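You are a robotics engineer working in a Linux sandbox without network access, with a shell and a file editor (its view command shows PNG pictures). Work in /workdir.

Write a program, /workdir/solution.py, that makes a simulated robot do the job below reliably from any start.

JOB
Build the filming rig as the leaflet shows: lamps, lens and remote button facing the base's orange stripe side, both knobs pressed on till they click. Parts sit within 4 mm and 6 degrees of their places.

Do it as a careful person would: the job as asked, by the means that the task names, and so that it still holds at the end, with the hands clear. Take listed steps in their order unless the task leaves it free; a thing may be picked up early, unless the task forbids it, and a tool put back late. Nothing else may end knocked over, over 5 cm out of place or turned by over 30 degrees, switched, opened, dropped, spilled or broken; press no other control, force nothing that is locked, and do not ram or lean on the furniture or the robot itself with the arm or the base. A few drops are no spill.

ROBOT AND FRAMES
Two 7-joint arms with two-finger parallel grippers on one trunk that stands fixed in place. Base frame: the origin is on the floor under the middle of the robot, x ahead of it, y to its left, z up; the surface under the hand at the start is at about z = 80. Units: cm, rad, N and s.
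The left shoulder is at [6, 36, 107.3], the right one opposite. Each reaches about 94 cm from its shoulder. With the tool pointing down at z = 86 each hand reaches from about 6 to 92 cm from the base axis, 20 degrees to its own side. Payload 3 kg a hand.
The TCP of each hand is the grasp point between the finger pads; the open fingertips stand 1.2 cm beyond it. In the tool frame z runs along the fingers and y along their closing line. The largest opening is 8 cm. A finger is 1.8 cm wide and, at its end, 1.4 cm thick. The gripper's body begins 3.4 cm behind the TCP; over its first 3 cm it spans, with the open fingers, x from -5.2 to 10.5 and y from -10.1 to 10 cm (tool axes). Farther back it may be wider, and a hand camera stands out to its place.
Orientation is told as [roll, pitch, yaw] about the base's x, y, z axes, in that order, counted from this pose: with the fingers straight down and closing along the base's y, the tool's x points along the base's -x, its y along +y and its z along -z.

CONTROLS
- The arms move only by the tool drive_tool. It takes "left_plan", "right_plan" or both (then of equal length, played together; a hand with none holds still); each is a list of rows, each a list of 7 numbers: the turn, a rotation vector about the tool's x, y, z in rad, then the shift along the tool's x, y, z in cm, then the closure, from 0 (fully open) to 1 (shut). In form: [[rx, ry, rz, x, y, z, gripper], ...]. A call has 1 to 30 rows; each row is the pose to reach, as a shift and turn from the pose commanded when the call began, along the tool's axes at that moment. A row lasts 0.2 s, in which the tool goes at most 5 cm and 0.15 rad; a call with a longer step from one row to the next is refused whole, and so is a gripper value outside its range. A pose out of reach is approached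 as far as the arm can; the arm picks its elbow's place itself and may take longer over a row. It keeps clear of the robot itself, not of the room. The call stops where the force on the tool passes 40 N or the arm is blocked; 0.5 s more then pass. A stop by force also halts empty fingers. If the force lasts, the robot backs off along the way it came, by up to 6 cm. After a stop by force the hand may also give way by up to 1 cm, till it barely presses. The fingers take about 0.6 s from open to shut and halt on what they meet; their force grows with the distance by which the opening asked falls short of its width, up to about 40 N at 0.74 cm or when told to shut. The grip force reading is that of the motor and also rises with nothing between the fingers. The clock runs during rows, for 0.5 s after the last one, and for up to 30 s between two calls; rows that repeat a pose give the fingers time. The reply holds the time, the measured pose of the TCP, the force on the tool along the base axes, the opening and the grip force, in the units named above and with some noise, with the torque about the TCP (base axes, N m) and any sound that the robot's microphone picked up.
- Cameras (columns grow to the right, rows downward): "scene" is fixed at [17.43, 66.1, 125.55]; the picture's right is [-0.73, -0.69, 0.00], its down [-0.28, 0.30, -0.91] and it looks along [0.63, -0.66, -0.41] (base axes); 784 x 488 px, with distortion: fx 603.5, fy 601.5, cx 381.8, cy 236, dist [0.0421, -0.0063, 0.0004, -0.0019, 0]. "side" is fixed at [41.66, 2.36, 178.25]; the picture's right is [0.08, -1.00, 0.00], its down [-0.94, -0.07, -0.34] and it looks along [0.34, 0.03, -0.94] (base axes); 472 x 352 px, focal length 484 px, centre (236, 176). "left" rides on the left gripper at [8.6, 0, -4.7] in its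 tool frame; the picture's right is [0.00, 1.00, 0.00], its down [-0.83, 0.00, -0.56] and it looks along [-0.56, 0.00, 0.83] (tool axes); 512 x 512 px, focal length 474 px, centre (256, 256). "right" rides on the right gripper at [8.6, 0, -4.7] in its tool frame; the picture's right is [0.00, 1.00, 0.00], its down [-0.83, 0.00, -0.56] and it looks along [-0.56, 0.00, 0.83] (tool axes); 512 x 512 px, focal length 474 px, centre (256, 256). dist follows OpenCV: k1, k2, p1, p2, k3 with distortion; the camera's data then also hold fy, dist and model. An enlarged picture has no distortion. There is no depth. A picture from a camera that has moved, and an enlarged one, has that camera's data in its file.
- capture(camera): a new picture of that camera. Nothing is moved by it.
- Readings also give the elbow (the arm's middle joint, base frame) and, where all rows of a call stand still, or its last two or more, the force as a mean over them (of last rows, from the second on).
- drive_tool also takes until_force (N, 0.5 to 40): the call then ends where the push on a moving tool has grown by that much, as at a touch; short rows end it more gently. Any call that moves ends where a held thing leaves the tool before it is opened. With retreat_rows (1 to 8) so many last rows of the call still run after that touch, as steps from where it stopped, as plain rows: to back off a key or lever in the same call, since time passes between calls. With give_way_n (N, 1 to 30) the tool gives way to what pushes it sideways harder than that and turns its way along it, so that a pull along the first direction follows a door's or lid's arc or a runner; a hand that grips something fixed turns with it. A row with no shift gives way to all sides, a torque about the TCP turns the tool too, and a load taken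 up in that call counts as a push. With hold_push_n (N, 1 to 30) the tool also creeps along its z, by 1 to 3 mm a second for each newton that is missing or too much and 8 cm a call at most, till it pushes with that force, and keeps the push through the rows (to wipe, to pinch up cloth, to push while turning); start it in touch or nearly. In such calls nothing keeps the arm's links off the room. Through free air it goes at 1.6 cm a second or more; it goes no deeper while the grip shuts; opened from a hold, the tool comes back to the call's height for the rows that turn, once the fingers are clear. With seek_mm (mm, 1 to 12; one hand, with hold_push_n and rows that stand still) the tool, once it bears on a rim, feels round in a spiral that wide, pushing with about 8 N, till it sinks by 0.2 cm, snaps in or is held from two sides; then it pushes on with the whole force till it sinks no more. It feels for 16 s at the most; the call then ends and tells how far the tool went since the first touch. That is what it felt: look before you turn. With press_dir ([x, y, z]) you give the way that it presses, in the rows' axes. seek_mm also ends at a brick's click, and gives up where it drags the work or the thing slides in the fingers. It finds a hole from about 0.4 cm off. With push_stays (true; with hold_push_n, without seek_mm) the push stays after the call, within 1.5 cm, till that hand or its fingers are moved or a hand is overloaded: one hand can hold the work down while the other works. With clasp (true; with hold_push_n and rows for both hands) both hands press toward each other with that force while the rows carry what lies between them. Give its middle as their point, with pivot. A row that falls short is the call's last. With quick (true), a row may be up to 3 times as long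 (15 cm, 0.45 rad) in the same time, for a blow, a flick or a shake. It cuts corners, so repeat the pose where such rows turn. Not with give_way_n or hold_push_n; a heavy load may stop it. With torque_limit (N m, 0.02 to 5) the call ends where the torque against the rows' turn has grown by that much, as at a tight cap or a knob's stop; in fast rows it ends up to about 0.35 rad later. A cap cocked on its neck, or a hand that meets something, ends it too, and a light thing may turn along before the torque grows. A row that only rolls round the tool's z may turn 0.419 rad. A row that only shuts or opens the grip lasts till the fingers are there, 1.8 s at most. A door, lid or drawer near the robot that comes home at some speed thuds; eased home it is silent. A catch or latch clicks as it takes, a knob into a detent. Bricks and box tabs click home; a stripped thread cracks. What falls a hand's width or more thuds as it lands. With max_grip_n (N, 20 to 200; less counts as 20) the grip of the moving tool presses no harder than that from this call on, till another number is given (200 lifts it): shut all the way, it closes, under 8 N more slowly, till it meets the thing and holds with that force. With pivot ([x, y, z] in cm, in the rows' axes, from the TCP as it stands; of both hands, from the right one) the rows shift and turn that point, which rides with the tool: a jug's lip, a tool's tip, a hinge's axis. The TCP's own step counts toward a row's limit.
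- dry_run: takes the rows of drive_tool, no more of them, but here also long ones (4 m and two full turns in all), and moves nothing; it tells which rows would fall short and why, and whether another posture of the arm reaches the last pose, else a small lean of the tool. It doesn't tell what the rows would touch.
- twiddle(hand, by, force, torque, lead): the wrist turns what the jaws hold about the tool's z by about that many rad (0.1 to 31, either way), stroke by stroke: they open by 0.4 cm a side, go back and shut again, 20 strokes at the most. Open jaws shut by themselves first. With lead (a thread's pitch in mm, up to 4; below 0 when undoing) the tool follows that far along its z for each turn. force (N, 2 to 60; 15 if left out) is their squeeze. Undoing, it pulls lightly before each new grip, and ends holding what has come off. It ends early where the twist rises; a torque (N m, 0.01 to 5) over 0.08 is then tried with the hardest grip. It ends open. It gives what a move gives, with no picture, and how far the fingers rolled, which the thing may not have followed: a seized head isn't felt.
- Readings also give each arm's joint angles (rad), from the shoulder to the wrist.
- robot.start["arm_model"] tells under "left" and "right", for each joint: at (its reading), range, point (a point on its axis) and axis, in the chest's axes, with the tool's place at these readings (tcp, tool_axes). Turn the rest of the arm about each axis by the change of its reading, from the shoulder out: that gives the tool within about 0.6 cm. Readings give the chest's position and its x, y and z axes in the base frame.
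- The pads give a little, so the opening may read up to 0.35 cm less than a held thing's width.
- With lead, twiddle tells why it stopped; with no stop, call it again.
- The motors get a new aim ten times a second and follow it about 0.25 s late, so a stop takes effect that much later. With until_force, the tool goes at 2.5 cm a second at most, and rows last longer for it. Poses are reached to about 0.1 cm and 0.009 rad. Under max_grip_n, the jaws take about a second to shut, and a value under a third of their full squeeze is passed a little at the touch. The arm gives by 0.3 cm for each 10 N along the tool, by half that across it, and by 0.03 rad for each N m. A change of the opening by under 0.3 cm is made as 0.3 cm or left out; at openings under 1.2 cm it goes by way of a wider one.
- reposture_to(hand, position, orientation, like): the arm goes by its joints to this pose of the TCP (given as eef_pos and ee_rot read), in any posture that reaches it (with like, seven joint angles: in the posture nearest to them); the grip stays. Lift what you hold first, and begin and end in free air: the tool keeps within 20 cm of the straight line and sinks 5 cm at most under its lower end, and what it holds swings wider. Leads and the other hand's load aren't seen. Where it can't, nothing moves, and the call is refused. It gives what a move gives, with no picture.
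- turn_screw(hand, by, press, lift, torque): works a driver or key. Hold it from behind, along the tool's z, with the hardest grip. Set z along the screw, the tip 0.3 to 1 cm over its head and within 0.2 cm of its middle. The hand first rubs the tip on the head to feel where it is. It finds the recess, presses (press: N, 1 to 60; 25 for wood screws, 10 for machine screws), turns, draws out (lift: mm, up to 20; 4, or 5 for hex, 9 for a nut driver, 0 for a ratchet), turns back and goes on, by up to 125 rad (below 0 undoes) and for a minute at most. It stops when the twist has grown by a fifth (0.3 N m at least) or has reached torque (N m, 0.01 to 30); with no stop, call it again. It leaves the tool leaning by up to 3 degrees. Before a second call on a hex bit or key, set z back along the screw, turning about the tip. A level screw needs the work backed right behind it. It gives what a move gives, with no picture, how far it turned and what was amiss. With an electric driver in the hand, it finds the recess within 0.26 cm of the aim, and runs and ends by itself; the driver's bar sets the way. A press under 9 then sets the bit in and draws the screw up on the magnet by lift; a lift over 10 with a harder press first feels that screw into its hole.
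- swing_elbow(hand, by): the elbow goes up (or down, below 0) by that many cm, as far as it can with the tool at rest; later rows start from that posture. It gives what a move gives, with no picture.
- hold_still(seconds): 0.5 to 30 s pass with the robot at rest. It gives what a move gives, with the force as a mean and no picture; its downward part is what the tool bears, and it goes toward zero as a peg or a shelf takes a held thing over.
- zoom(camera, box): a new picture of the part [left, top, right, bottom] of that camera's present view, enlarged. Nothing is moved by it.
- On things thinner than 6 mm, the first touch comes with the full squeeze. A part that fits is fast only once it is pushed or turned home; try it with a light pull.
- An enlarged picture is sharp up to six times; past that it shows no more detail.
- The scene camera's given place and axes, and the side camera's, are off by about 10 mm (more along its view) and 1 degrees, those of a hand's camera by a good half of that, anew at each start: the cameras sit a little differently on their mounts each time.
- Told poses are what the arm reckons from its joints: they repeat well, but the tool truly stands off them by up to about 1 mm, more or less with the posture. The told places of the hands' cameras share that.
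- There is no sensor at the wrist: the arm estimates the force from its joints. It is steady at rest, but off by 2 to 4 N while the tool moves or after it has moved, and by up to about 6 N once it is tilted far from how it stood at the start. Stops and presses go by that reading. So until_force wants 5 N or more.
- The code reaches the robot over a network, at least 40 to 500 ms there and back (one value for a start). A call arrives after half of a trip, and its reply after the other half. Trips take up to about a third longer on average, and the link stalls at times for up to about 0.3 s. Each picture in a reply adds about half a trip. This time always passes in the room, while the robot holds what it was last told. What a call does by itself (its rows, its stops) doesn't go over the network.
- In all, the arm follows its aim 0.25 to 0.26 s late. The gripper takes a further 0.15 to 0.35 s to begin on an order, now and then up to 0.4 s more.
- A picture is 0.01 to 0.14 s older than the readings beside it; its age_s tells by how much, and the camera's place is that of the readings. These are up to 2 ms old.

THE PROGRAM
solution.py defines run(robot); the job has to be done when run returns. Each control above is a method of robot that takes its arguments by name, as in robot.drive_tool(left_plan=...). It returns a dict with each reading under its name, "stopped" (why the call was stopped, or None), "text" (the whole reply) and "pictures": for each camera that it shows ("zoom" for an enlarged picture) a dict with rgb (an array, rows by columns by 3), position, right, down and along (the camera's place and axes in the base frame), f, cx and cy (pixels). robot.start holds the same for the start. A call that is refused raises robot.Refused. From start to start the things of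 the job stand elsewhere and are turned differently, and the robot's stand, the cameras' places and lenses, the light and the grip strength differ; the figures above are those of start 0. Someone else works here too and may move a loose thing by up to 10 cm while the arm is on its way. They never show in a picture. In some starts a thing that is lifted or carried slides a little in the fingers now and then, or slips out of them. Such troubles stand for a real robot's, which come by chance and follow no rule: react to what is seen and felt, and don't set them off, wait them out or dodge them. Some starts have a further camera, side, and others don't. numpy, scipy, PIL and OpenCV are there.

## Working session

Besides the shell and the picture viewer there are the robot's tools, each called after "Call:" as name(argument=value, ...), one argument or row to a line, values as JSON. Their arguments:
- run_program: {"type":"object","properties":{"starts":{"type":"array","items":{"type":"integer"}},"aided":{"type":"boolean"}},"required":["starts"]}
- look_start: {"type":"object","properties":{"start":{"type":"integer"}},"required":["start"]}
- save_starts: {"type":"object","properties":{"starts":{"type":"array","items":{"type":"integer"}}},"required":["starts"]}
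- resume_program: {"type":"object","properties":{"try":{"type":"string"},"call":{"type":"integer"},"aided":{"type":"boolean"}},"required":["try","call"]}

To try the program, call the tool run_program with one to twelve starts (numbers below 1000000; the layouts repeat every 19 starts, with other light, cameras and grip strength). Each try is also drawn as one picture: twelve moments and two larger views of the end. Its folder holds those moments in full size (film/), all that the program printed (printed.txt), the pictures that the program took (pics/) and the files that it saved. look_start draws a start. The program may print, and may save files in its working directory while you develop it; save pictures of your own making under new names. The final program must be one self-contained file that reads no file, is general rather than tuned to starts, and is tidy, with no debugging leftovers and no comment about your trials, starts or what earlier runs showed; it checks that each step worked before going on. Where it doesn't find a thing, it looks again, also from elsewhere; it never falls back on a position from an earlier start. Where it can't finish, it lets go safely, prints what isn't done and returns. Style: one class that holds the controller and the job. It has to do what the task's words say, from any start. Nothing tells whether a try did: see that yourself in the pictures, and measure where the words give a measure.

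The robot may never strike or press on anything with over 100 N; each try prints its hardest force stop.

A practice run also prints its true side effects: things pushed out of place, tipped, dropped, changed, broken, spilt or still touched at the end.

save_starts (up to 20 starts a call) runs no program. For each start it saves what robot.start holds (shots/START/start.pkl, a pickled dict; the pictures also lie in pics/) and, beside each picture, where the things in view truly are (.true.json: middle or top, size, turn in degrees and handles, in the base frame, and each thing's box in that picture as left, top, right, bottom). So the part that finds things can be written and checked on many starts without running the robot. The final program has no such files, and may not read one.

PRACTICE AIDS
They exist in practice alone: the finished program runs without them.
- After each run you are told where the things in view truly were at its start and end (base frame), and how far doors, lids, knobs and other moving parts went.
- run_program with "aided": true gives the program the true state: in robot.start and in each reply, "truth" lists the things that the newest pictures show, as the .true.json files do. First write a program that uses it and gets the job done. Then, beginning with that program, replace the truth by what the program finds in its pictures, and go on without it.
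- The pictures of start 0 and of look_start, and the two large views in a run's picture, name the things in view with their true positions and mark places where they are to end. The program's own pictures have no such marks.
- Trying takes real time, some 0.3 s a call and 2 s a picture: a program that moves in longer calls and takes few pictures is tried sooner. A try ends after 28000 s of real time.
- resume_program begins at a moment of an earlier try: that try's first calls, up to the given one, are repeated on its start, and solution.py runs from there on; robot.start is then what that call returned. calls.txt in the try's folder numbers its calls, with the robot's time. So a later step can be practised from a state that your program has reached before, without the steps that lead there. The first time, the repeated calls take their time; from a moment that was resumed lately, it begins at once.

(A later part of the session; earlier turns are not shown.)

View /workdir/runs/031_start216/film.png

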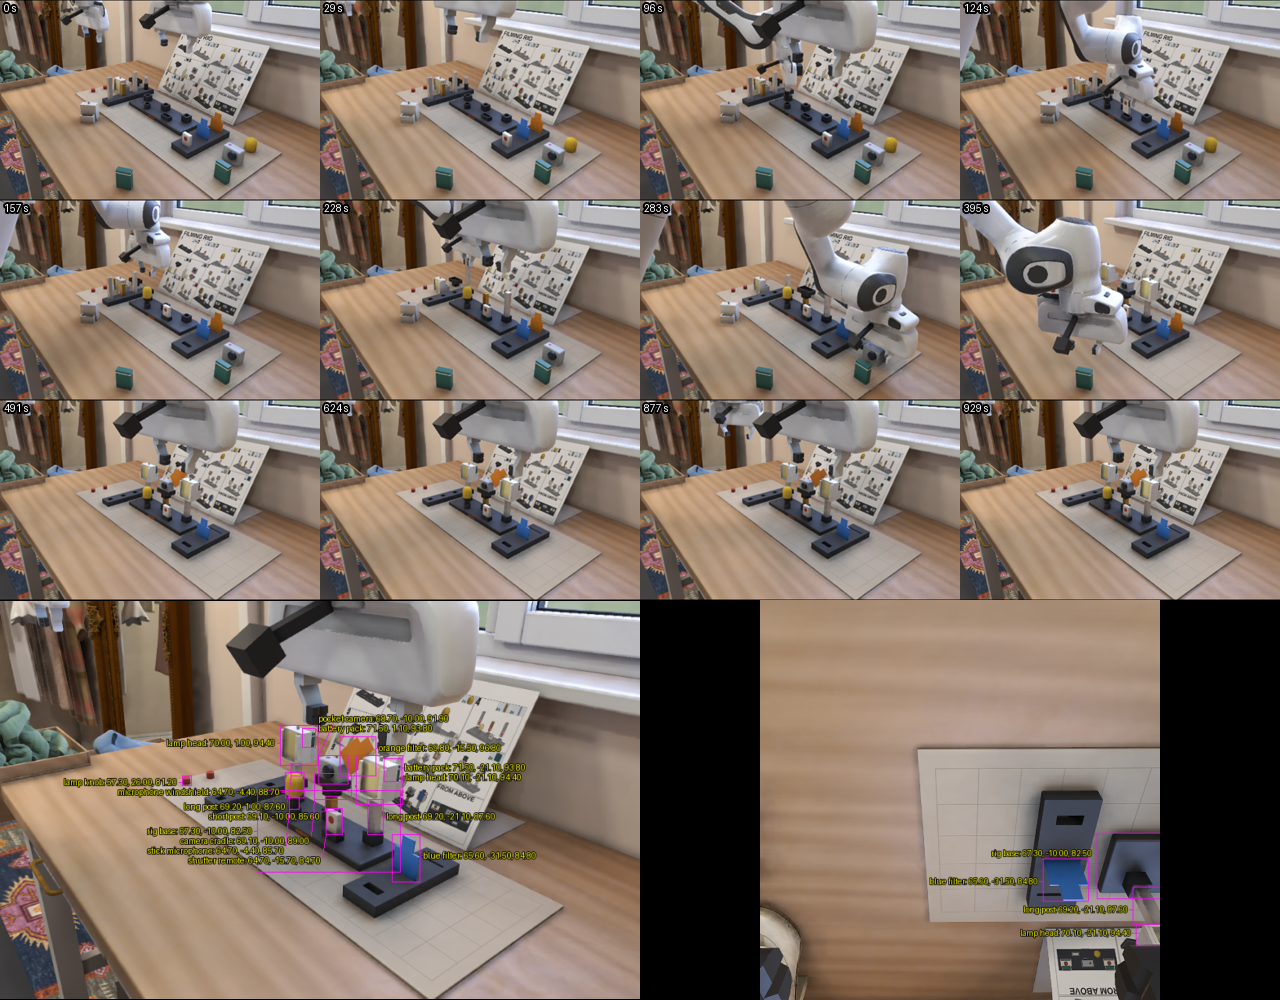

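View /tmp/ends.png

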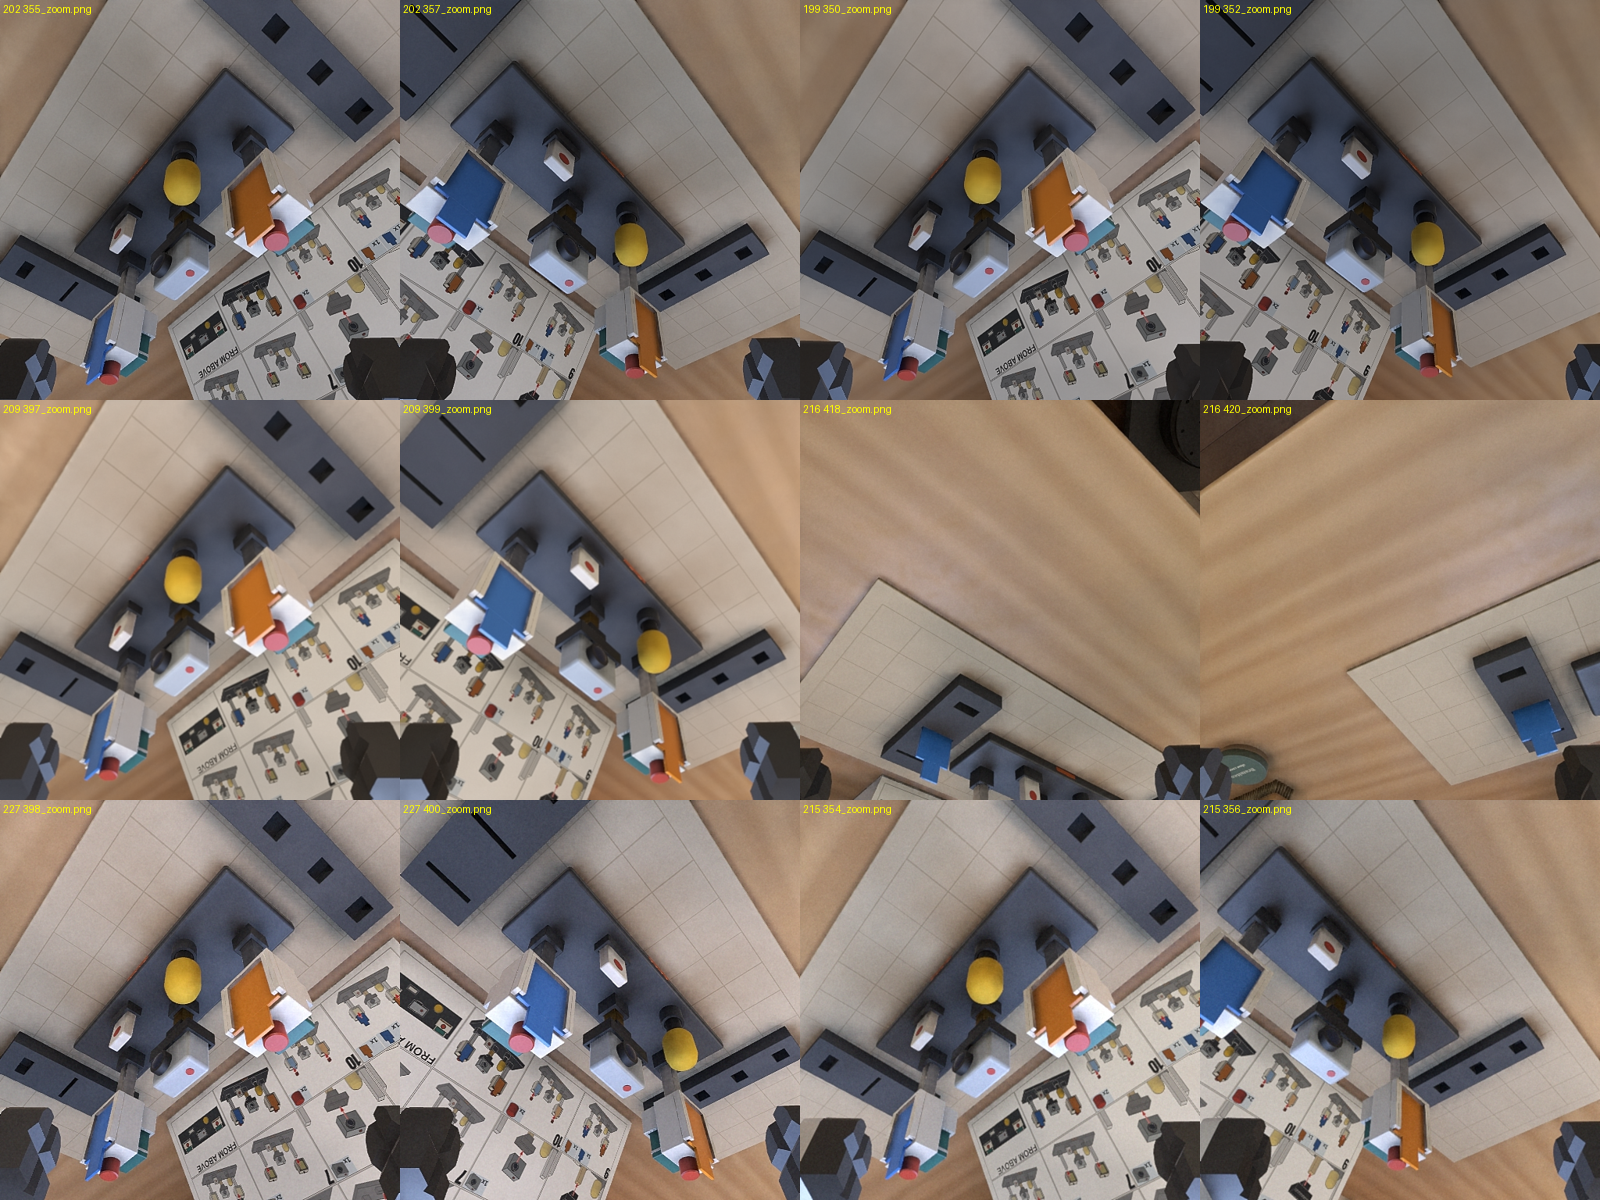

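```bash
cd /workdir; wc -l src/*.py; cat src/e_job.py
```

```text
   88 src/a_geometry.py
  220 src/b_shapes.py
  334 src/c_vision.py
  229 src/d_plan.py
  832 src/e_job.py
 1703 total
# ---------------------------------------------------------------- the robot and the job

class RigBuilder:
    """Drives the arms, keeps the map of where things are, and works through the steps.

    Whatever goes amiss raises RuntimeError; build then looks at how things stand and plans on from there.
    """

    def __init__(self, robot):
        self.robot, self.reading = robot, robot.start
        self.hands = [self.new_hand('left', 1), self.new_hand('right', -1)]
        self.working = self.hands[1]
        self.things, self.rig, self.racks, self.room = [], {}, [], []
        self.backdrops, self.mirages = [], []
        self.floor, self.mat, self.clicks = 80.5, None, 0

    # ------------------------------------------------------------ arms

    def new_hand(self, name, side):
        hand = Record(name=name, side=side, opening=8, load=None, grip=None, span=0, failures=[])
        hand.aim = self.tool(hand)
        hand.mount = hand.eye = inverse(hand.aim) @ self.camera_pose(self.robot.start['pictures'][name])
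        chest = frame(np.transpose(self.reading['chest axes']), self.reading['chest position'])
        hand.shoulder = apply(chest, np.array(self.reading['arm_model'][name]['point'][0]))
        hand.home = shift([40, side * 45, 114]) @ DOWN
        return hand

    @staticmethod
    def camera_pose(data):
        axes = Rotation.from_matrix(np.c_[data['right'], data['down'], data['along']])
        return frame(axes.as_matrix(), data['position'])

    def tool(self, hand):
        rotation = Rotation.from_euler('xyz', self.reading[f'{hand.name}_ee_rot']).as_matrix()
        return frame(rotation, self.reading[f'{hand.name}_eef_pos']) @ DOWN

    def width(self, hand):
        return self.reading[f'{hand.name}_grip_width']

    def rows(self, hand, poses):
        steps = difference(inverse(hand.aim) @ poses, np.eye(4))
        for before, turned in zip(steps[:, 3:], steps[1:, 3:]):
            if norm(turned - before) > np.pi:
                turned -= 2 * np.pi * unit(turned)
        closure = np.full(len(steps), 1 - np.clip(hand.opening / 8, 0, 1))
        return {f'{hand.name}_plan': np.c_[steps[:, 3:], steps[:, :3], closure].tolist()}

    def drive(self, hand, poses, **options):
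        """Sends the tool through the poses, one a row. False if it was stopped on the way."""
        arrived = True
        while len(poses) and arrived:
            count = np.argmax(np.r_[norm(difference(poses[:30], hand.aim)[:, 3:]), 9] > 2.2)
            self.reading = self.robot.drive_tool(**self.rows(hand, poses[:count]), **options)
            self.clicks += bool(re.search('heard:.*(snap|click)', self.reading['text']))
            arrived = not self.reading['stopped'] and 'out of reach' not in self.reading['text']
            hand.aim, poses = poses[count - 1] if arrived else self.tool(hand), poses[count:]
            if hand.load:
                self.mind_load(hand)
        return arrived

    def mind_load(self, hand):
        part = hand.load
        part.pose = self.tool(hand) @ hand.grip
        if self.width(hand) < 0.6 * hand.span - 0.05 or 'left the tool' in (self.reading['stopped'] or ''):
            hand.load, part.lost = None, True
            raise RuntimeError(f'the {part.kind} slipped out of the fingers')

    def glide(self, hand, *stops, pace=4.6, settle=0):
        if not self.drive(hand, path(hand, [hand.aim, *stops, *stops[-1:] * settle], pace)):
            raise RuntimeError(f'the {hand.name} hand was stopped on its way')

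    def feel(self, hand, goal, force, pace=0.3, settle=0):
        """Moves straight to goal until the tool meets that force. False if it did."""
        return self.drive(hand, path(hand, [hand.aim, goal, *[goal] * settle], pace), until_force=force)

    def jaws(self, hand, opening):
        hand.opening = min(opening, 8)
        self.drive(hand, hand.aim[None])

    def known(self, *but):
        return [thing for thing in self.things if not thing.lost and all(thing is not other for other in but)]

    def gaps(self, hand, tools):
        obstacles, width = self.known(hand.load) + self.room, self.width(hand)
        if not hand.load:
            return clearance(tools, hand_form(*sorted([width, hand.opening])), obstacles)
        return np.minimum(clearance(tools, hand_form(width, width), obstacles),
                          clearance(tools @ hand.grip, hand.load.form, obstacles))

    def switch_to(self, hand):
        """Takes the other hand out of this one's way, and this arm out of an awkward posture."""
        if self.working is not hand:
            self.park(self.working)
            self.working = hand
        wound = abs(self.reading[f'{hand.name}_joint angles'][2]) > 1.5 and not hand.load
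        if wound or norm(self.reading[f'{hand.name}_elbow'][:2]) < 12:
            self.park(hand)

    def park(self, hand):
        """Takes the hand home, and the arm back to its first posture if its upper arm has wound itself round."""
        joints = f'{hand.name}_joint angles'
        if not self.drive(hand, path(hand, [hand.aim, *self.route(hand, hand.home)])):
            self.drive(hand, path(hand, [hand.aim, raised(hand.aim, max(112 - hand.aim[2, 3], 0))]))
        if abs(self.reading[joints][2]) > 0.4 or not close(hand.aim, hand.home, 1):
            self.reading = self.robot.reposture_to(hand=hand.name, position=hand.home[:3, 3].tolist(),
                                                   orientation=[0, 0, 0], like=self.robot.start[joints])
            hand.aim = self.tool(hand)

    def way_out(self, hand, tool):
        """The stops, if any, that lead from this pose to one from which the way up is clear."""
        besides = within_reach(hand, shift(5 * np.array([0 * X, -X, X, Y, -Y])) @ tool, 0)
        gaps = [self.gaps(hand, path(hand, [tool, beside, raised(beside, 15)], 1)).min() for beside in besides]
        return besides[[np.argmax(gaps)] * int(gaps[0] < min(max(gaps), 0) - 0.3)]

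    def route(self, hand, goal):
        """The stops of the lowest way to goal that is clear, or else of the clearest."""
        ends, routes = np.array([hand.aim, within_reach(hand, goal)]), []
        at_ends = np.minimum(self.gaps(hand, ends) - 0.15, 2)
        leaving, coming = (self.way_out(hand, end) for end in ends)
        free = np.array([[ends[0], *leaving][-1], [*coming, ends[1]][0]])
        for lift in (None, 0, 2, 4, 7, 10, 14, 18):
            over = [] if lift is None else within_reach(hand, raised(free, free[:, 2, 3].max() + lift - free[:, 2, 3]))
            stops = [*leaving, *over, *coming, ends[1]]
            poses = path(hand, [ends[0], *stops], 1, 0.06)
            wanted = (at_ends + 0.15 * norm(poses[:, None, :3, 3] - ends[:, :3, 3])).min(1)
            routes.append(((self.gaps(hand, poses) - np.minimum(wanted, 2)).min(), stops))
            if routes[-1][0] > 0:
                break
        return max(routes, key=lambda route: route[0])[1]

    def travel(self, hand, goal):
        self.switch_to(hand)
        self.glide(hand, *self.route(hand, goal), settle=2)

    def can_follow(self, hand, stops):
        self.switch_to(hand)
        poses = path(hand, [hand.aim, *stops], 60, 0.8)
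        return 'every row is in reach' in self.robot.dry_run(**self.rows(hand, poses))['text']

    # ------------------------------------------------------------ looking

    def look(self, hand):
        data = self.robot.zoom(camera=hand.name, box=[0, 0, 512, 512])['pictures']['zoom']
        picture = picture_from(data)
        picture.hand, picture.opening = hand, self.width(hand)
        picture.tool = self.camera_pose(data) @ inverse(hand.mount)
        hand.aim = nudge(picture.tool, np.clip(difference(hand.aim, picture.tool) / 2, -SLACK, SLACK))
        return self.located(picture)

    @staticmethod
    def located(picture):
        """Gives the picture its camera's place, and marks what the fingers hide."""
        fingers = boxes(*finger_boxes(picture.opening, picture.opening + 0.1))
        picture.camera, picture.fingers = picture.tool @ picture.hand.eye, [Record(form=fingers, pose=picture.tool)]
        picture.free = picture.framed & ~silhouette(picture, picture.tool, fingers.solids)
        return picture

    def view(self, hand, point, yaw, pitch, distance, opening=8):
        """A picture of point from this far, with the tool turned by yaw and pitch (degrees)."""
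        tool = turn(np.radians(yaw) * Z) @ turn(np.radians(pitch) * Y) @ DOWN
        camera = tool @ hand.eye
        return self.look_from(hand, shift(point - distance * camera[:3, 2] - camera[:3, 3]) @ tool, opening)

    def look_from(self, hand, tool, opening):
        """A picture from this pose of the tool, or from as near to it as the arm gets."""
        self.switch_to(hand)
        hand.opening = opening
        stops = self.route(hand, tool)
        self.drive(hand, path(hand, [hand.aim, *stops, *stops[-1:] * 2]))
        return self.look(hand)

    def look_across(self, hand):
        """A picture of the part that this hand holds, taken from the side by the other hand."""
        other = self.working = self.hands[hand is self.hands[0]]
        try:
            picture = self.view(other, apply(hand.load.pose, hand.load.form.middle), -40 * other.side, -32, 40)
        finally:
            self.working = hand
            self.park(other)
        picture.fingers.append(Record(form=hand_form(hand.span, hand.span), pose=self.tool(hand)))
        return picture

    def add(self, kind, pose, cov, lost=False):
        self.things.append(Record(kind=kind, form=SHAPES[kind], pose=pose, cov=cov, lost=lost, strayed=False,
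                                  step=None))
        return self.things[-1]

    def survey(self):
        """Finds the base, calibrates the hand cameras on it, finds all else, and looks closer at what isn't upright."""
        pictures, base = [], None
        for hand in self.hands:
            side = hand.side
            pictures += [self.view(hand, np.array([54, side * y - 3, self.floor]), 0, 8, 48) for y in (33, 6)]
            if not base:
                place = self.find_base(hand, pictures)
                base = self.rig['base'] = self.add('base', place.pose, place.cov)
            for point, yaw, pitch, distance, opening in (((0, 0, 0), 40, -5, 36, 4.5), ((0, 0, 0), -55, 5, 36, 4.5),
                                                         ((-1, 25, 3), -65, 0, 40, 8), ((-1, 27, 3), 35, 0, 40, 8)):
                point = apply(base.pose, np.multiply(point, [1, side, 1]))
                pictures.append(self.view(hand, point, side * yaw, pitch, distance, opening))
        self.calibrate(base, pictures)
        pictures = [self.located(picture) for picture in pictures]
        self.find_mat(base, pictures)
        wide = [picture for picture in pictures if picture.opening > 6]
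        for kind in ('narrow rack', 'wide rack'):
            places = search(wide, SHAPES[kind], self.floor, self.things, UPRIGHT, self.in_front)
            self.racks += [self.add(kind, place.pose, place.cov) for place in places[:1] if place.quality > 0.4]
        for step in STEPS:
            self.add(step.kind, base.pose, base.cov, lost=True)
        for kind, part in PARTS.items():
            if part.racked:
                self.pick_out(kind, wide, 0.38, self.in_rack, [(0.4, UPRIGHT)])
            self.pick_out(kind, wide, 0.38, self.in_front, [(0, FLAT if kind in ('battery', 'knob') else UPRIGHT)])
        for part in self.known(base, *self.racks):
            if part.pose[2, 2] < 0.995 and not PARTS[part.kind].racked:
                self.look_closer(part, wide, 0.38)
        self.backdrops = [backdrop(picture, self.known(base, *self.racks)) for picture in pictures]

    def find_base(self, hand, pictures):
        for y in (-10, 15, -30, 35, None):
            places = search(pictures, SHAPES['base'], self.floor, [], UPRIGHT)
            if places and places[0].quality > 0.42:
                return places[0]
            if y is not None:
                pictures = [self.view(hand, np.array([72, y, self.floor]), 0, 0, 50)]
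        raise RuntimeError('the base is not to be seen')

    def calibrate(self, base, pictures):
        """Fits the cameras' mounts and the base's pose to how the base and the fingers appear in the pictures."""
        flat = shift([*base.pose[:2, 3], self.floor]) @ turn(Z * np.arctan2(base.pose[1, 0], base.pose[0, 0]))
        spread = np.array([1, 1, 1, 0.01, 0.01, 0.01] * 2 + [9, 9, 0.5, 0.002, 0.002, 1])
        change = np.zeros(18)

        def strain(change):
            eyes = {hand.name: nudge(hand.mount, part) for hand, part in zip(self.hands, np.split(change, 3))}
            misses = [whiten @ difference(picture.tool @ eyes[picture.hand.name] @ relative,
                                          nudge(flat, change[12:]) if is_base else picture.tool)
                      for picture, is_base, relative, whiten in sightings]
            return np.concatenate([change / spread, *misses])

        for base_doubt, finger_doubt in ((0.9, None), (0.25, 0.35), (0.15, 0.1)):
            sightings = []
            for picture in pictures:
                picture.camera, picture.free, picture.fingers = picture.tool @ picture.hand.eye, picture.framed, []
                beliefs = [(base.form, base.pose, doubt(base_doubt, 0.015), doubt(0.05, 0.0015))]
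                if finger_doubt and picture.opening < 6:
                    beliefs.append((fingertips(picture.opening), picture.tool, doubt(finger_doubt, 0.01),
                                    doubt(0.01, 0.01)))
                for form, pose, cov, noise in beliefs:
                    found = observe(picture, form, Record(pose=pose, cov=cov))
                    if found and found.quality > 0.5 and found.share > 0.4:
                        sightings.append((picture, form is base.form, inverse(picture.camera) @ found.pose,
                                          inverse(np.linalg.cholesky(found.cov + noise))))
            change = least_squares(strain, change, x_scale=spread, loss='soft_l1', f_scale=2).x
            for hand, part in zip(self.hands, np.split(change, 3)):
                hand.eye = nudge(hand.mount, part)
            base.pose, base.cov = nudge(flat, change[12:]), doubt(0.04, 0.002)
        if any(sum(entry[0].hand is hand for entry in sightings) < 3 for hand in self.hands):
            raise RuntimeError('the hand cameras could not be calibrated')
        self.floor = base.pose[2, 3]

    def find_mat(self, base, pictures):
        mat = self.mat = Record(form=SHAPES['mat'], pose=base.pose, cov=doubt((1.5, 1.5, 0.01), (0.001, 0.001, 0.02)))
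        for picture in pictures:
            found = fit(picture, mat.form, mat.pose, mat, [base], (1.5, 0.8, 0.4, 0.2))
            if found:
                mat.pose, mat.cov = found.pose, found.cov + doubt((0.3, 0.3, 0.001), 0.0005)
< truncated lines 274-556 >
...for(self, parts, step):
        """The moves for these parts, cheapest first; odd grasps are tried where the usual ones serve badly."""
        moves = []
        for ways in (grasps, odd_grasps):
            if all(move.cost > 10 for move in moves):
                moves += [move for part in parts for move in self.options(part, step, ways(part.kind))]
        return sorted(moves, key=lambda move: move.cost)

    def plan(self, step):
        """The cheapest move toward this step that the arm can follow."""
        load = self.working.load
        parts = [load] if load else [thing for thing in self.known() if thing.kind == step.kind and not thing.step]
        for move in self.moves_for(parts, step)[:30]:
            hand, take, put = move.hand, move.part.pose @ move.alike @ move.grasp, move.place @ move.grasp
            over = [within_reach(hand, raised(tool, max(108 - tool[2, 3], 0))) for tool in (take, put)]
            if self.can_follow(hand, [over[0], take, over[0], over[1], put]):
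                return move
        if load:
            self.set_down(self.working)
        elif not self.drag(parts[0]):
            self.disprove(parts[0])
        raise RuntimeError(f'no grasp brings the {step.kind} to its place')

    def drags(self, part):
        """Ways to draw a part along under the shut fingertips, as hand, tool and shift; the most freeing come first."""
        skin, middle, obstacles = part.form.skin, apply(part.pose, part.form.middle), self.known(part) + self.room
        tops = apply(part.pose, RANDOM.choice(skin[skin[:, 3:6] @ part.pose[2, :3] > 0.5, :3], 6000))
        leans, yaws = RANDOM.normal(0, 0.45, tops.shape) * (X + Y), np.outer(RANDOM.uniform(0, 6.28, len(tops)), Z)
        way = Record(width=0, poses=shift(tops + 0.7 * Z) @ turn(leans) @ turn(yaws) @ DOWN @ shift(-1.15 * Z))
        apart = np.tile(clearance(way.poses, hand_form(0, 0), [part]) > 0, (2, 1))
        first = efforts(self.hands, UPRIGHT, way, apart, obstacles, 2.5, 2) + 0.5 * norm(tops - middle)
        chosen = first.min(0)[0].argsort()[:200]
        way.poses, first, lengths, found = way.poses[chosen], first[..., chosen], np.arange(2, 13, 2), []
        for heading in turn(np.outer(np.arange(12) * np.pi / 6, Z)):
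            pulls = shift(np.outer(lengths, heading[:3, 0]))
            costs = np.maximum(first, efforts(self.hands, pulls, way, np.isfinite(first[:, 0]), obstacles, 2.5, 2))
            costs[:, clearance(pulls @ raised(part.pose, 0.1), part.form, obstacles) < -0.3] = np.inf
            room = (clearance(shift(middle) @ pulls, boxes((0.1, 0.1, (4, 25))), obstacles, 11.0)
                    + 3 * clearance(pulls @ part.pose, part.form, self.known(part)) + 2 * np.minimum(lengths, 8))
            for hand, cost in zip(self.hands, np.maximum.accumulate(costs, 1)):
                gain = room + np.minimum(spare_reach(hand, shift(middle) @ pulls @ DOWN), 6)
                found += zip(cost.min(1) - 0.5 * gain, [hand] * len(pulls), way.poses[cost.argmin(1)], pulls)
        return [rest for cost, *rest in sorted(found, key=lambda drag: drag[0])[:20] if cost < np.inf]

    # ------------------------------------------------------------ handling

    def clasp(self, hand, part, width):
        """Shuts the fingers. False if they don't meet the part's width."""
        squeeze = PARTS[part.kind].squeeze
        self.jaws(hand, width - squeeze if squeeze else 0)
        return max(width - 0.3 - (squeeze or 0), 0.1) < self.width(hand) < width + 0.25

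    def take(self, move):
        """Looks closely at the part, grasps it and lifts it clear. False if it isn't where the move has it."""
        hand, part = move.hand, move.part
        part.pose = planned = part.pose @ move.alike
        hand.opening = min(move.width + 1.3, 8)
        self.travel(hand, part.pose @ move.grasp @ shift(-7 * Z))
        lever = -planned[:3, :3] @ part.form.middle
        seen = self.track(self.look(hand), part, part.cov + doubt(0.15, 0.04, lever),
                          part.cov + doubt((1, 1, 0.2), (0.05, 0.05, 0.3), lever))
        if seen is False:
            self.disprove(part)
            return False
        self.settle(part)
        part.pose = nearest_alike(part.kind, part.pose, planned)
        goal, rise = part.pose @ move.grasp, self.rise(part)
        if not close(goal, planned @ move.grasp, 1):
            return False
        self.glide(hand, within_reach(hand, goal @ shift(-2.5 * Z), 0.3), pace=2.5)
        if not self.feel(hand, goal, 10, 0.5) and norm(difference(hand.aim, goal)[:3]) > 0.7:
            raise RuntimeError(f'the fingers do not get round the {part.kind}')
        if not self.clasp(hand, part, move.width):
            self.let_go(hand, move.width)
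            raise RuntimeError(f'the fingers missed the {part.kind}')
        hand.load, hand.grip, hand.span = part, inverse(hand.aim) @ part.pose, move.width
        upward = part.pose[:3, 2] if part.pose[2, 2] > 0.99 else Z
        self.glide(hand, shift(rise * upward) @ hand.aim, pace=1.3)
        return True

    def drag(self, part):
        """Draws a part that no grasp reaches into the open, where it has to be found anew. False if there is no way."""
        for hand, tool, pull in self.drags(part):
            if self.can_follow(hand, [within_reach(hand, raised(tool, 20)), tool, pull @ tool]):
                hand.opening = 0
                self.travel(hand, raised(tool, 3))
                part.pose, part.lost = pull @ part.pose, True
                self.feel(hand, raised(tool, -1.5), 6)
                self.drive(hand, path(hand, [*[hand.aim] * 5, pull @ hand.aim], 0.5), hold_push_n=8,
                           press_dir=(-hand.aim[2, :3]).tolist())
                hand.aim = self.tool(hand)
                self.glide(hand, raised(hand.aim, 2.5), pace=1.3)
                return True
        return False

    def let_go(self, hand, width):
        hand.load, hand.opening = None, min(width + 1.2, 8)
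        self.drive(hand, path(hand, [hand.aim, self.tool(hand)]))
        self.glide(hand, *within_reach(hand, hand.aim @ shift([-3 * Z, -7 * Z]), 0.3), pace=2.3, settle=2)

    def stand(self, hand, place):
        """Puts the part that the hand holds down on the mat or the table."""
        part, tool = hand.load, place @ inverse(hand.grip)
        self.travel(hand, raised(tool, 3))
        if self.track_load(self.look(hand), hand):
            exact = place @ inverse(hand.grip)
            tool = exact if close(exact, tool, 5) and self.gaps(hand, raised(exact, [0.5])) > 0 else tool
            self.feel(hand, raised(tool, 2), 10, 1)
        if not self.feel(hand, raised(tool, -0.6), 6) and 'blocked' in str(self.reading['stopped']):
            raise RuntimeError(f'the arm does not bring the {part.kind} down')
        self.let_go(hand, hand.span)
        middle = apply(part.pose, part.form.middle)
        part.pose, part.cov = levelled(part, np.r_[middle[:2], self.support(middle)]), doubt(0.15, 0.03)
        part.lost = self.track(self.look(hand), part, part.cov, doubt(0.6, 0.2)) is False
        self.settle(part)

    def set_down(self, hand):
        self.stand(hand, levelled(hand.load, self.free_spots(hand.load)[0]))

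    def insert(self, hand, joint, place):
        """Slides the part that the hand holds into its seat, feeling for the mouth where it meets the rim.

        Where it meets nothing at all it has passed by, and is tried nearer to the middle of what is to bear it.
        False if the part or its seat turns out to be placed so differently that the move needs planning anew.
        """
        part, parent = hand.load, self.rig[joint.parent]
        seat = inverse(parent.pose) @ place

        def tool_over(gap):
            return parent.pose @ shift(joint.aside * X + (joint.depth + gap) * Z) @ seat @ inverse(hand.grip)

        def offset():
            return (inverse(parent.pose @ seat) @ part.pose)[:3, 3]

        planned = tool_over(1)
        self.travel(hand, tool_over(4.5))
        for reach in (None, 3, 4, 6):
            picture = self.look(hand)
            seen = self.track_load(picture, hand), self.track_rig(picture, parent)
            if seen[0] is False or (seen[1] is False and not reach):
                self.set_down(hand)
                raise RuntimeError(f'the {part.kind} or the {joint.parent} is not where it was')
            if not close(tool_over(1), planned, 0.8):
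                return False
            if reach:
                axis, mouth = parent.pose[:3, 2], apply(parent.pose @ seat, (joint.depth + 0.5) * Z)
                start = frame(hand.aim[:3, :3], mouth - picture.tool[:3, :3] @ hand.grip[:3, 3])
                rows = shift(-np.outer(np.arange(0, joint.depth + 1.8, 0.26), axis)) @ start
                passed_by = self.drive(hand, rows, until_force=8)
                if offset()[2] > 0.5:
                    self.drive(hand, np.array([hand.aim] * 2), hold_push_n=10, seek_mm=reach,
                               press_dir=(-axis @ hand.aim[:3, :3]).tolist())
                    pressed = shift(-0.5 * axis) @ self.tool(hand)
                    self.track_load(self.look(hand), hand)
                    hand.aim = pressed
                if offset()[2] < np.clip(joint.depth - 0.8, 0.5, 2) and norm(offset()[:2]) < 0.8 and not passed_by:
                    return True
                self.glide(hand, shift((joint.depth + 1.5 - offset()[2]) * axis) @ hand.aim, pace=1)
                seat = shift(-0.5 * passed_by * unit(seat[:3, 3] * (X + Y))) @ seat
                planned = tool_over(1)
            if not self.feel(hand, tool_over(1), 10, 0.5, settle=2):
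                break
        raise RuntimeError(f'the {part.kind} does not go into its seat')

    def press_knob(self, hand, lamp, clicks):
        """Presses the knob that the hand holds till it clicks; failing that, presses on its top with the fingertips."""
        knob, axis = hand.load, lamp.pose[:3, 2]
        if self.clicks == clicks:
            self.feel(hand, shift(-1.8 * axis) @ hand.aim, 28, 0.2)
        if self.clicks == clicks:
            self.let_go(hand, hand.span)
            self.jaws(hand, 0)
            top = frame(hand.aim[:3, :3], apply(knob.pose, 1.5 * Z) - 1.15 * hand.aim[:3, 2])
            self.glide(hand, shift(1.2 * axis) @ top, pace=2)
            self.feel(hand, shift(-2.5 * axis) @ top, 35, 0.2)
        if self.clicks == clicks:
            raise RuntimeError('the knob does not click')

    def straighten(self, hand, lamp):
        """Sets a lamp upright by its knob, which the hand holds.

        It sags back under its battery unless its socket's rear wall bears on the post, so it is set down forward.
        """
        upright = self.rig['base'].pose @ self.rig[lamp.step.parent].step.seat @ lamp.step.seat
        ahead, up, tilt = np.transpose([(0.2, 0.4, 0.035), (0.2, -0.3, 0.035), (0.08, -0.3, 0.008)])[..., None]
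        stops = upright @ shift(up * Z - ahead * X) @ turn(-tilt * Y) @ inverse(lamp.pose) @ self.tool(hand)
        hand.load = None
        self.drive(hand, path(hand, [hand.aim, self.tool(hand), *np.repeat(stops, 2, 0)], 0.4), until_force=25)
        self.carry_along(lamp, upright @ inverse(lamp.pose))

    def fit_part(self, move, step):
        """Seats the part that the hand holds, lets go of it, and looks whether it stays."""
        hand, part, joint, clicks = move.hand, move.part, move.joint, self.clicks
        parent = self.rig[joint.parent]
        if not self.insert(hand, joint, move.place):
            return
        if joint.clicks:
            self.press_knob(hand, parent, clicks)
        part.pose, part.cov = parent.pose @ joint.seat, doubt(0.1, 0.03)
        if joint is step:
            part.step, self.rig[step.name] = step, part
        if joint.clicks and hand.load:
            self.straighten(hand, parent)
        self.let_go(hand, move.width)
        picture = self.look(hand)
        self.track_rig(picture, self.rig['base'])
        seen = self.track(picture, part, part.cov, doubt((0.3, 0.3, 1), 0.08))
        if not joint.clicks and (seen is False or not self.is_seated(part, joint)):
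            raise RuntimeError(f'the {part.kind} does not seem to be in its seat')
        if all(other.parent != joint.name for other in STEPS):
            part.pose = parent.pose @ joint.seat
        for either in self.hands:
            either.failures.clear()
        if part.step and (part.strayed or PARTS[part.kind] is FILTER):
            self.inspect()

    def advance(self, step):
        """Makes one move toward this step, unless a part has to be found first."""
        for part in self.things:
            if part.lost:
                return self.find_again(part)
        move = self.plan(step)
        goal = move.part.pose @ move.alike @ move.grasp
        try:
            if move.hand.load or self.take(move):
                goal = move.place @ move.grasp
                if move.joint:
                    self.fit_part(move, step)
                else:
                    self.stand(move.hand, move.place)
        except RuntimeError:
            move.hand.failures += [goal] * (not move.part.lost)
            raise

    def recover(self):
        """Backs the hand away from whatever went amiss; with free fingers, looks whether the rig has suffered."""
        hand = self.working
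        away = raised(hand.aim, 2) if hand.load else hand.aim @ shift(-4 * Z)
        self.feel(hand, within_reach(hand, away), 20, 0.5)
        if not hand.load:
            self.inspect()

    def open_steps(self):
        return [step for step in STEPS if step.name not in self.rig]

    def build(self):
        self.survey()
        setbacks, shaken = 0, False
        for _ in range(140):
            try:
                if shaken:
                    self.recover()
                shaken = False
                if self.open_steps():
                    self.advance(self.open_steps()[0])
                if not self.open_steps():
                    self.inspect()
                    if not self.open_steps():
                        return
            except (RuntimeError, self.robot.Refused) as trouble:
                setbacks, shaken = setbacks + 1, True
                print(f'Setback: {trouble}.')
                if setbacks > 24:
                    break
        raise RuntimeError('too many setbacks')

    def withdraw(self):
        """Puts down what is still held, and takes the hand clear."""
        hand = self.working
        if hand.load:
            self.set_down(hand)
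        self.park(hand)


def run(robot):
    builder = RigBuilder(robot)
    for task in (builder.build, builder.withdraw):
        try:
            task()
        except (RuntimeError, LookupError, np.linalg.LinAlgError, robot.Refused) as trouble:
            print(f'Stopped: {trouble}.')
    undone = ', '.join(step.name for step in builder.open_steps())
    print(f'Not done: {undone}.' if undone else 'The rig is built.')
```

```bash
cd /workdir; sed -n 272,560p src/e_job.py
```

```text
    def in_rack(self, points):
        lowered = points * [1, 1, 0] + (self.floor + 1) * Z
        return np.any([inside(rack, lowered) for rack in self.racks] + [points[..., 0] < 0], 0)

    def support(self, point):
        """The height of the mat or the table under a point."""
        return self.floor if inside(self.mat, point * [1, 1, 0] + (self.floor - 0.25) * Z) else self.floor - 0.5

    def pick_out(self, kind, pictures, least, allowed, lies=ANY_LIE):
        """Gives the lost parts of a kind the best places that the pictures bear out, if of the least quality.

        allowed tells where to search; a lie tells how high over the mat, and in which rests.
        """
        missing = [thing for thing in self.things if thing.kind == kind and thing.lost]
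        places = [place for height, rests in lies if missing
                  for place in search(pictures, SHAPES[kind], self.floor + height, self.known(), rests, allowed)]
        for place in sorted(places, key=lambda place: -place.evidence * (1 if abs(place.pose[2, 2]) > 0.9 else 0.6)):
            place.kind = kind
            self.settle(place)
            if missing and self.could_rest(place) and self.accept(missing[0], place, least):
                missing.pop(0)

    def accept(self, part, place, least):
        """Takes a lost part to be at this place if that is of the least quality, or of more where it failed before."""
        middle = apply(place.pose, part.form.middle)
        disproved = sum(kind == part.kind and norm(middle - spot) < 1.5 for kind, spot in self.mirages)
        if place.quality > least + 0.15 * disproved:
            part.pose, part.cov, part.lost = place.pose, place.cov, False
        return not part.lost

    def could_rest(self, part):
        """Does a part, so placed, lie on the mat or the table or lean on something, and pass through nothing?"""
        middle, solid = apply(part.pose, part.form.middle), self.known(*self.racks * PARTS[part.kind].racked)
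        low = middle[2] - self.support(middle) < part.form.half[np.abs(part.pose[2, :3]).argmax()] + 0.8
        return clearance(part.pose[None], part.form, solid + self.room[2:]) > -0.7 and (
            low or clearance(part.pose[None], part.form, self.known() + self.room) < 0.4)

    def settle(self, part):
        """Where a loose part lies about flat on the mat or table, or stands in a rack, takes it to be exactly so."""
        if PARTS[part.kind].turns == ROUND and norm(part.pose[:2, 2]) > 0.1:
            part.pose = part.pose @ turn(Z * np.arctan2(part.pose[2, 1], part.pose[2, 0]))
        upward, middle = np.abs(part.pose[2, :3]).argmax(), apply(part.pose, part.form.middle)
        racked = PARTS[part.kind].racked and upward == 2 and self.in_rack(middle)
        miss = np.r_[self.support(middle) + 0.4 * racked + part.form.half[upward] - middle[2],
                     np.cross(part.pose[:3, upward], Z)[:2] * np.sign(part.pose[2, upward])]
        slopes = np.array([np.r_[Z, np.cross(middle - part.pose[:3, 3], Z)], np.r_[0 * X, X], np.r_[0 * X, Y]])
        spread = slopes @ part.cov @ slopes.T + np.diag([0.04, *[0.05 if racked else 0.004] * 2]) ** 2
        deviations = np.sqrt(np.diag(spread))
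        if abs(miss[0]) < 0.3 + 2 * deviations[0] and norm(miss[1:]) < 0.04 + 3 * norm(deviations[1:]):
            gain = part.cov @ slopes.T @ inverse(spread)
            part.pose, part.cov = nudge(part.pose, gain @ miss), part.cov - gain @ slopes @ part.cov

    def track(self, picture, thing, *doubts):
        """Brings the poses of a thing and of what it bears up to date, looking wider by each doubt in turn.

        A part that has strayed may also be the other way round. False if it isn't there, None if too little shows.
        """
        def near(pose, cov):
            return observe(picture, thing.form, Record(pose=pose, cov=cov), self.known(thing))

        best = near(thing.pose, doubts[0])
        if not best or best.share < 0.15:
            return None
        for cov in doubts[1:]:
            best = better(best, near(thing.pose, cov)) if best.quality < 0.86 else best
        for pose in best.pose @ turned(thing.form, np.pi) if thing.strayed and best.quality < 0.86 else ():
            best = better(best, near(pose, doubt(0.15, 0.04)))
        if best.quality > 0.38:
            self.carry_along(thing, best.pose @ inverse(thing.pose))
            thing.cov = best.cov
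        return bool(best.quality > 0.38)

    def carry_along(self, thing, motion):
        thing.pose = motion @ thing.pose
        for part in self.things:
            if part.step and self.rig.get(part.step.parent) is thing:
                self.carry_along(part, motion)

    def track_rig(self, picture, parent):
        """Tracks the base, and then the part of the rig that is to bear another."""
        base = self.rig['base']
        seen = self.track(picture, base, doubt(0.08, 0.002), doubt((0.8, 0.8, 0.08), (0.002, 0.002, 0.06)))
        if parent is base:
            return seen
        return self.track(picture, parent, parent.cov + doubt(0.05, 0.012), doubt(0.2, 0.025))

    def track_load(self, picture, hand):
        """Measures how the part sits in the fingers, where it may have slid or swung about their closing line.

        The hand's own camera can't tell how a thin filter has swung, so the other hand looks at that first.
        """
        part, axes, pose = hand.load, np.kron(np.eye(2), picture.tool[:3, :3]), picture.tool @ hand.grip
        doubts = [axes @ doubt((slide, 0.04, slide), (0.015, swing, 0.015), hand.grip[:3, 3]) @ axes.T
                  for slide, swing in ((0.12, 0.03), (0.6, 0.2), (0.6, 0.7))]
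        if PARTS[part.kind] is FILTER:
            across, part.pose = self.look_across(hand), pose
            if self.track(across, part, *(cov + doubt(0.12, 0) for cov in doubts)):
                pose, doubts = pose if close(pose, part.pose, 0.45) else part.pose, [part.cov + doubt(0.1, 0.005)]
        if PARTS[part.kind].squeeze:
            unsquash = np.diag([1, hand.span / (picture.opening + 0.08), 1, 1])
            picture = Record(**{**vars(picture), 'camera': picture.tool @ unsquash @ hand.eye})
        part.pose = pose
        seen = self.track(picture, part, *doubts)
        hand.grip = inverse(picture.tool) @ part.pose
        return seen

    def disprove(self, part):
        part.lost = True
        self.mirages.append((part.kind, apply(part.pose, part.form.middle)))

    def views_of(self, point, distance):
        hand = self.hands[int(point[1] < 0)]
        return [self.view(hand, point, hand.side * yaw, 0, distance) for yaw in (-40, 30)]

    def look_closer(self, part, pictures, least):
        """Finds a part anew, or loses it, by these pictures and two close ones, which it returns."""
        lead = apply(part.pose, part.form.middle)
        closer, part.lost = self.views_of(lead, 34), True
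        self.pick_out(part.kind, closer + pictures, least, lambda points: norm(points - lead) < 4)
        return closer

    def views_of_rig(self):
        points = apply(self.rig['base'].pose, np.array([[0, 5, 8], [0, -5, 8]]))
        return [self.view(self.working, point, yaw, 0, 36) for point, yaw in zip(points, (-50, 50))]

    def view_changes(self, old):
        return changes(self.look_from(old.hand, old.tool, old.opening), old, self.floor)

    def scan(self, last):
        """Yields a few pictures at a time, the likeliest first, with the least quality that a find in them needs.

        The first show only what has changed since the survey; the later ones show all that is on the table.
        """
        olds = sorted(self.backdrops, key=lambda old: norm(project(old, last[None])[0][0] - old.lens[:2, 2]))
        spots = [self.mat.pose[:3, 3] + [x, y, 0] for x in (-1, -23) for y in (0, 28, -28)]
        for least in (0.45, 0.33):
            for k in range(0, len(olds), 3):
                yield [self.view_changes(old) for old in sorted(olds[k:k + 3], key=lambda old: old.hand.side)], least
            for spot in sorted([last, *spots], key=lambda spot: norm(spot - last)):
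                yield self.views_of(spot, 40), least + 0.07

    def find_again(self, part):
        """Looks for a lost part in the rig's seats and then all over the table, and looks closer at what turns up."""
        last, part.strayed = np.r_[apply(part.pose, part.form.middle)[:2], self.floor], True
        if self.find_in_seat(part, self.views_of_rig()):
            return
        for pictures, least in self.scan(last):
            self.pick_out(part.kind, pictures, least, self.in_front)
            if not part.lost:
                closer = self.look_closer(part, pictures, least - 0.03)
                if not part.lost:
                    return self.check_around(part, closer)
        raise LookupError(f'the {part.kind} is not to be found')

    def find_in_seat(self, part, pictures):
        """Looks whether a lost part sits in or on a free seat that it would fit."""
        pictures, places = [unexplained(picture, self.known()) for picture in pictures], []
        for step in self.open_steps():
            if step.kind.split()[-1] == part.kind.split()[-1] and step.parent in self.rig:
                seat, out = self.rig[step.parent].pose @ step.seat, RANDOM.uniform(0, 1, 3000)
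                play = out[:, None] * RANDOM.standard_normal((len(out), 6)) * [0.5, 0.5, 0, 0.1, 0.1, 0.15]
                poses = home_in(pictures, part.form, nudge(raised(seat, out * step.depth), play), stride(part.form), 16)
                places.append(best_of(pictures, part.form, [seat, *poses[:2]], self.known(), np.pi))
        return any(self.accept(part, place, 0.55) for place in sorted(places, key=lambda place: -place.evidence))

    def check_around(self, part, pictures):
        """Looks whether the loose parts near one that fell or was moved are still where they were."""
        for other in self.known(part):
            if other.kind in PARTS and not other.step and norm(other.pose[:3, 3] - part.pose[:3, 3]) < 12:
                seen = [self.track(picture, other, other.cov + doubt(0.1, 0.02), doubt(0.5, 0.1))
                        for picture in pictures]
                other.lost = seen == [False, False]

    def is_seated(self, part, step):
        seat = self.rig[step.parent].pose @ step.seat
        miss = difference(nearest_alike(part.kind, part.pose, seat), seat)
        return norm(miss[:3]) < 0.55 and norm(miss[3:]) < 0.14

    def inspect(self):
        """Looks at the rig from two sides, and strikes off the steps whose parts are not in their seats."""
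        base, pictures = self.rig['base'], self.views_of_rig()
        if not any([self.track_rig(picture, base) for picture in pictures]):
            self.carry_along(base, self.find_base(self.working, pictures).pose @ inverse(base.pose))
        sightings = {step.name: [self.track(picture, self.rig[step.name], doubt(0.1, 0.025), doubt((0.3, 0.3, 1), 0.08))
                                 for picture in pictures] for step in STEPS
                     if step.name in self.rig and not step.clicks and not (step.parent == 'base' and self.bears(step))}
        for name, seen in reversed(sightings.items()):
            part = self.rig[name]
            if not self.bears(part.step):
                part.lost = False in seen and not any(seen)
                if part.lost or not self.is_seated(part, part.step):
                    part.step = None
                    del self.rig[name]
                elif all(seen):
                    part.strayed = False

    def bears(self, step):
        return any(other.parent == step.name and other.name in self.rig for other in STEPS)

    # ------------------------------------------------------------ planning

    def free_spots(self, part):
        """Spots on the mat and the table, in front of the base, with room for the part."""
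        spots = apply(self.mat.pose, np.array([[x, y, 0] for y in (0, 11, -11, 22, -22) for x in (-10.5, -22.5)]))
        room = boxes((*[norm(part.form.half[:2])] * 2, (0, 9)))
        spots = spots[np.argsort(clearance(shift(spots), room, self.known(part)) < 1, kind='stable')[:6]]
        return [np.r_[spot[:2], self.support(spot)] for spot in spots]

    def stations(self, part, step):
        """Where a part can be put down to be taken anew: each a joint or None, the part's poses there, and a cost.

        A round part that lies on its side may be put down aslant, to tip onto its foot by itself.
        """
        form, turns = part.form, PARTS[part.kind].turns
        upright = (part.pose @ symmetries(part.kind))[:, 2, 2].max()
        rests = RESTS[[0, 3, 5] + [1] * (turns < 3) + [2, 4] * (turns < 2)]
        aslant = turn([0.45 * np.arctan(form.half[0] / form.half[2]) * Y])[:int(turns == ROUND and upright < 0.5)]
        for rest in (*rests[rests[:, 2, 2] > upright - 0.8], *aslant):
            halves = np.abs(rest[:3, :3]) @ form.half
            yaws = turn(np.outer(np.arange(0, 6.28 / turns if abs(rest[2, 2]) > 0.999 else 6.28, np.pi / 4), Z))
            spots = shift(np.array(self.free_spots(part)) + halves[2] * Z)
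            poses = (spots[:, None] @ yaws @ rest @ shift(-form.middle)).reshape(-1, 4, 4)
            if halves[2] < 8 * halves[:2].min():
                free = clearance(poses, form, self.known(part)) > 0.5
                yield None, poses[free], 1 + 0.05 * (halves[2] / halves.min()) ** 2
        for other in STEPS:
            if PARTS[other.kind] is PARTS[step.kind] and other.kind != step.kind and other.name not in self.rig:
                yield other, (self.rig[other.parent].pose @ other.seat)[None], 2

    def rise(self, part):
        """How far a part has to be lifted to be clear of its rack or seat, even if it hangs lower than it was taken."""
        heights = np.arange(2.5, 7.1, 0.5)
        free = clearance(raised(part.pose, heights), part.form, self.known(part)) > 0.3
        return heights[free.argmax()] + 1.5 * PARTS[part.kind].racked

    def options(self, part, step, ways):
        """The moves that bring a part toward its seat, directly or by way of a station, with their total costs."""
        alike, usual, obstacles = symmetries(part.kind), list(grasps(part.kind)), self.known(part) + self.room
        yaws, seat, holder = alike[:PARTS[part.kind].turns], self.rig[step.parent].pose @ step.seat, self.working

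        def effort(poses, copies, way, wanted, rise, lean_cost):
            places, wanted = (poses[:, None] @ copies).reshape(-1, 4, 4), np.broadcast_to(wanted, (2, len(way.poses)))
            costs = efforts(self.hands, places, way, wanted, obstacles, rise, lean_cost)
            return costs.reshape(2, len(poses), len(copies), len(way.poses))

        def putting(joint, poses, way, wanted):
            if not joint:
                return effort(poses, yaws, way, wanted, 2.5, 2)
            unsighted = np.maximum(way.poses[:, 2, :3] @ holder.eye[:3, 2] + 0.4, 0)
            return effort(poses, yaws, way, wanted, joint.rise, 5) + 15 * unsighted

        def moves(joint, poses, onward):
            for way, take in takes:
                put = putting(joint, poses, way, np.isfinite(take).any(1)) + np.reshape(onward, (-1, 1, 1))
                totals = take.min(1) + put.min((1, 2))
                for h, g in np.argwhere(np.isfinite(totals)):
                    spot, yaw = divmod(put[h, ..., g].argmin(), len(yaws))
                    yield Record(hand=self.hands[h], part=part, joint=joint, width=way.width, grasp=way.poses[g],
                                 alike=alike[take[h, :, g].argmin()], place=poses[spot] @ yaws[yaw], cost=totals[h, g])

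        if holder.load is part:
            takes = [(Record(width=holder.span, poses=inverse(holder.grip)[None]),
                      np.array([[[0 if hand is holder else np.inf]] for hand in self.hands]))]
        else:
            takes = [(way, effort(part.pose[None], alike, way, True, self.rise(part), 2)[:, 0] + way.costs)
                     for way in ways if len(way.poses)]
        takes = [(way, take) for way, take in takes if np.isfinite(take).any()]
        found = list(moves(step, seat[None], 0))
        if takes and min((move.cost for move in found), default=9) > 3:
            fits = [putting(step, seat[None], way, True).min((1, 2)) + way.costs for way in usual]
            for joint, poses, cost in self.stations(part, step):
                if len(poses):
                    onward = [(effort(poses, alike, way, np.isfinite(fit), 2.5, 2) + fit[:, None, None]).min((0, 2, 3))
                              for way, fit in zip(usual, fits)]
                    found += moves(joint, poses, cost + np.minimum(np.min(onward, 0), 25 - 5 * poses[:, 2, 2]))
        return found

    def moves_for(self, parts, step):
        """The moves for these parts, cheapest first; odd grasps are tried where the usual ones serve badly."""
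        moves = []
        for ways in (grasps, odd_grasps):
            if all(move.cost > 10 for move in moves):
                moves += [move for part in parts for move in self.options(part, step, ways(part.kind))]
        return sorted(moves, key=lambda move: move.cost)

    def plan(self, step):
        """The cheapest move toward this step that the arm can follow."""
        load = self.working.load
```

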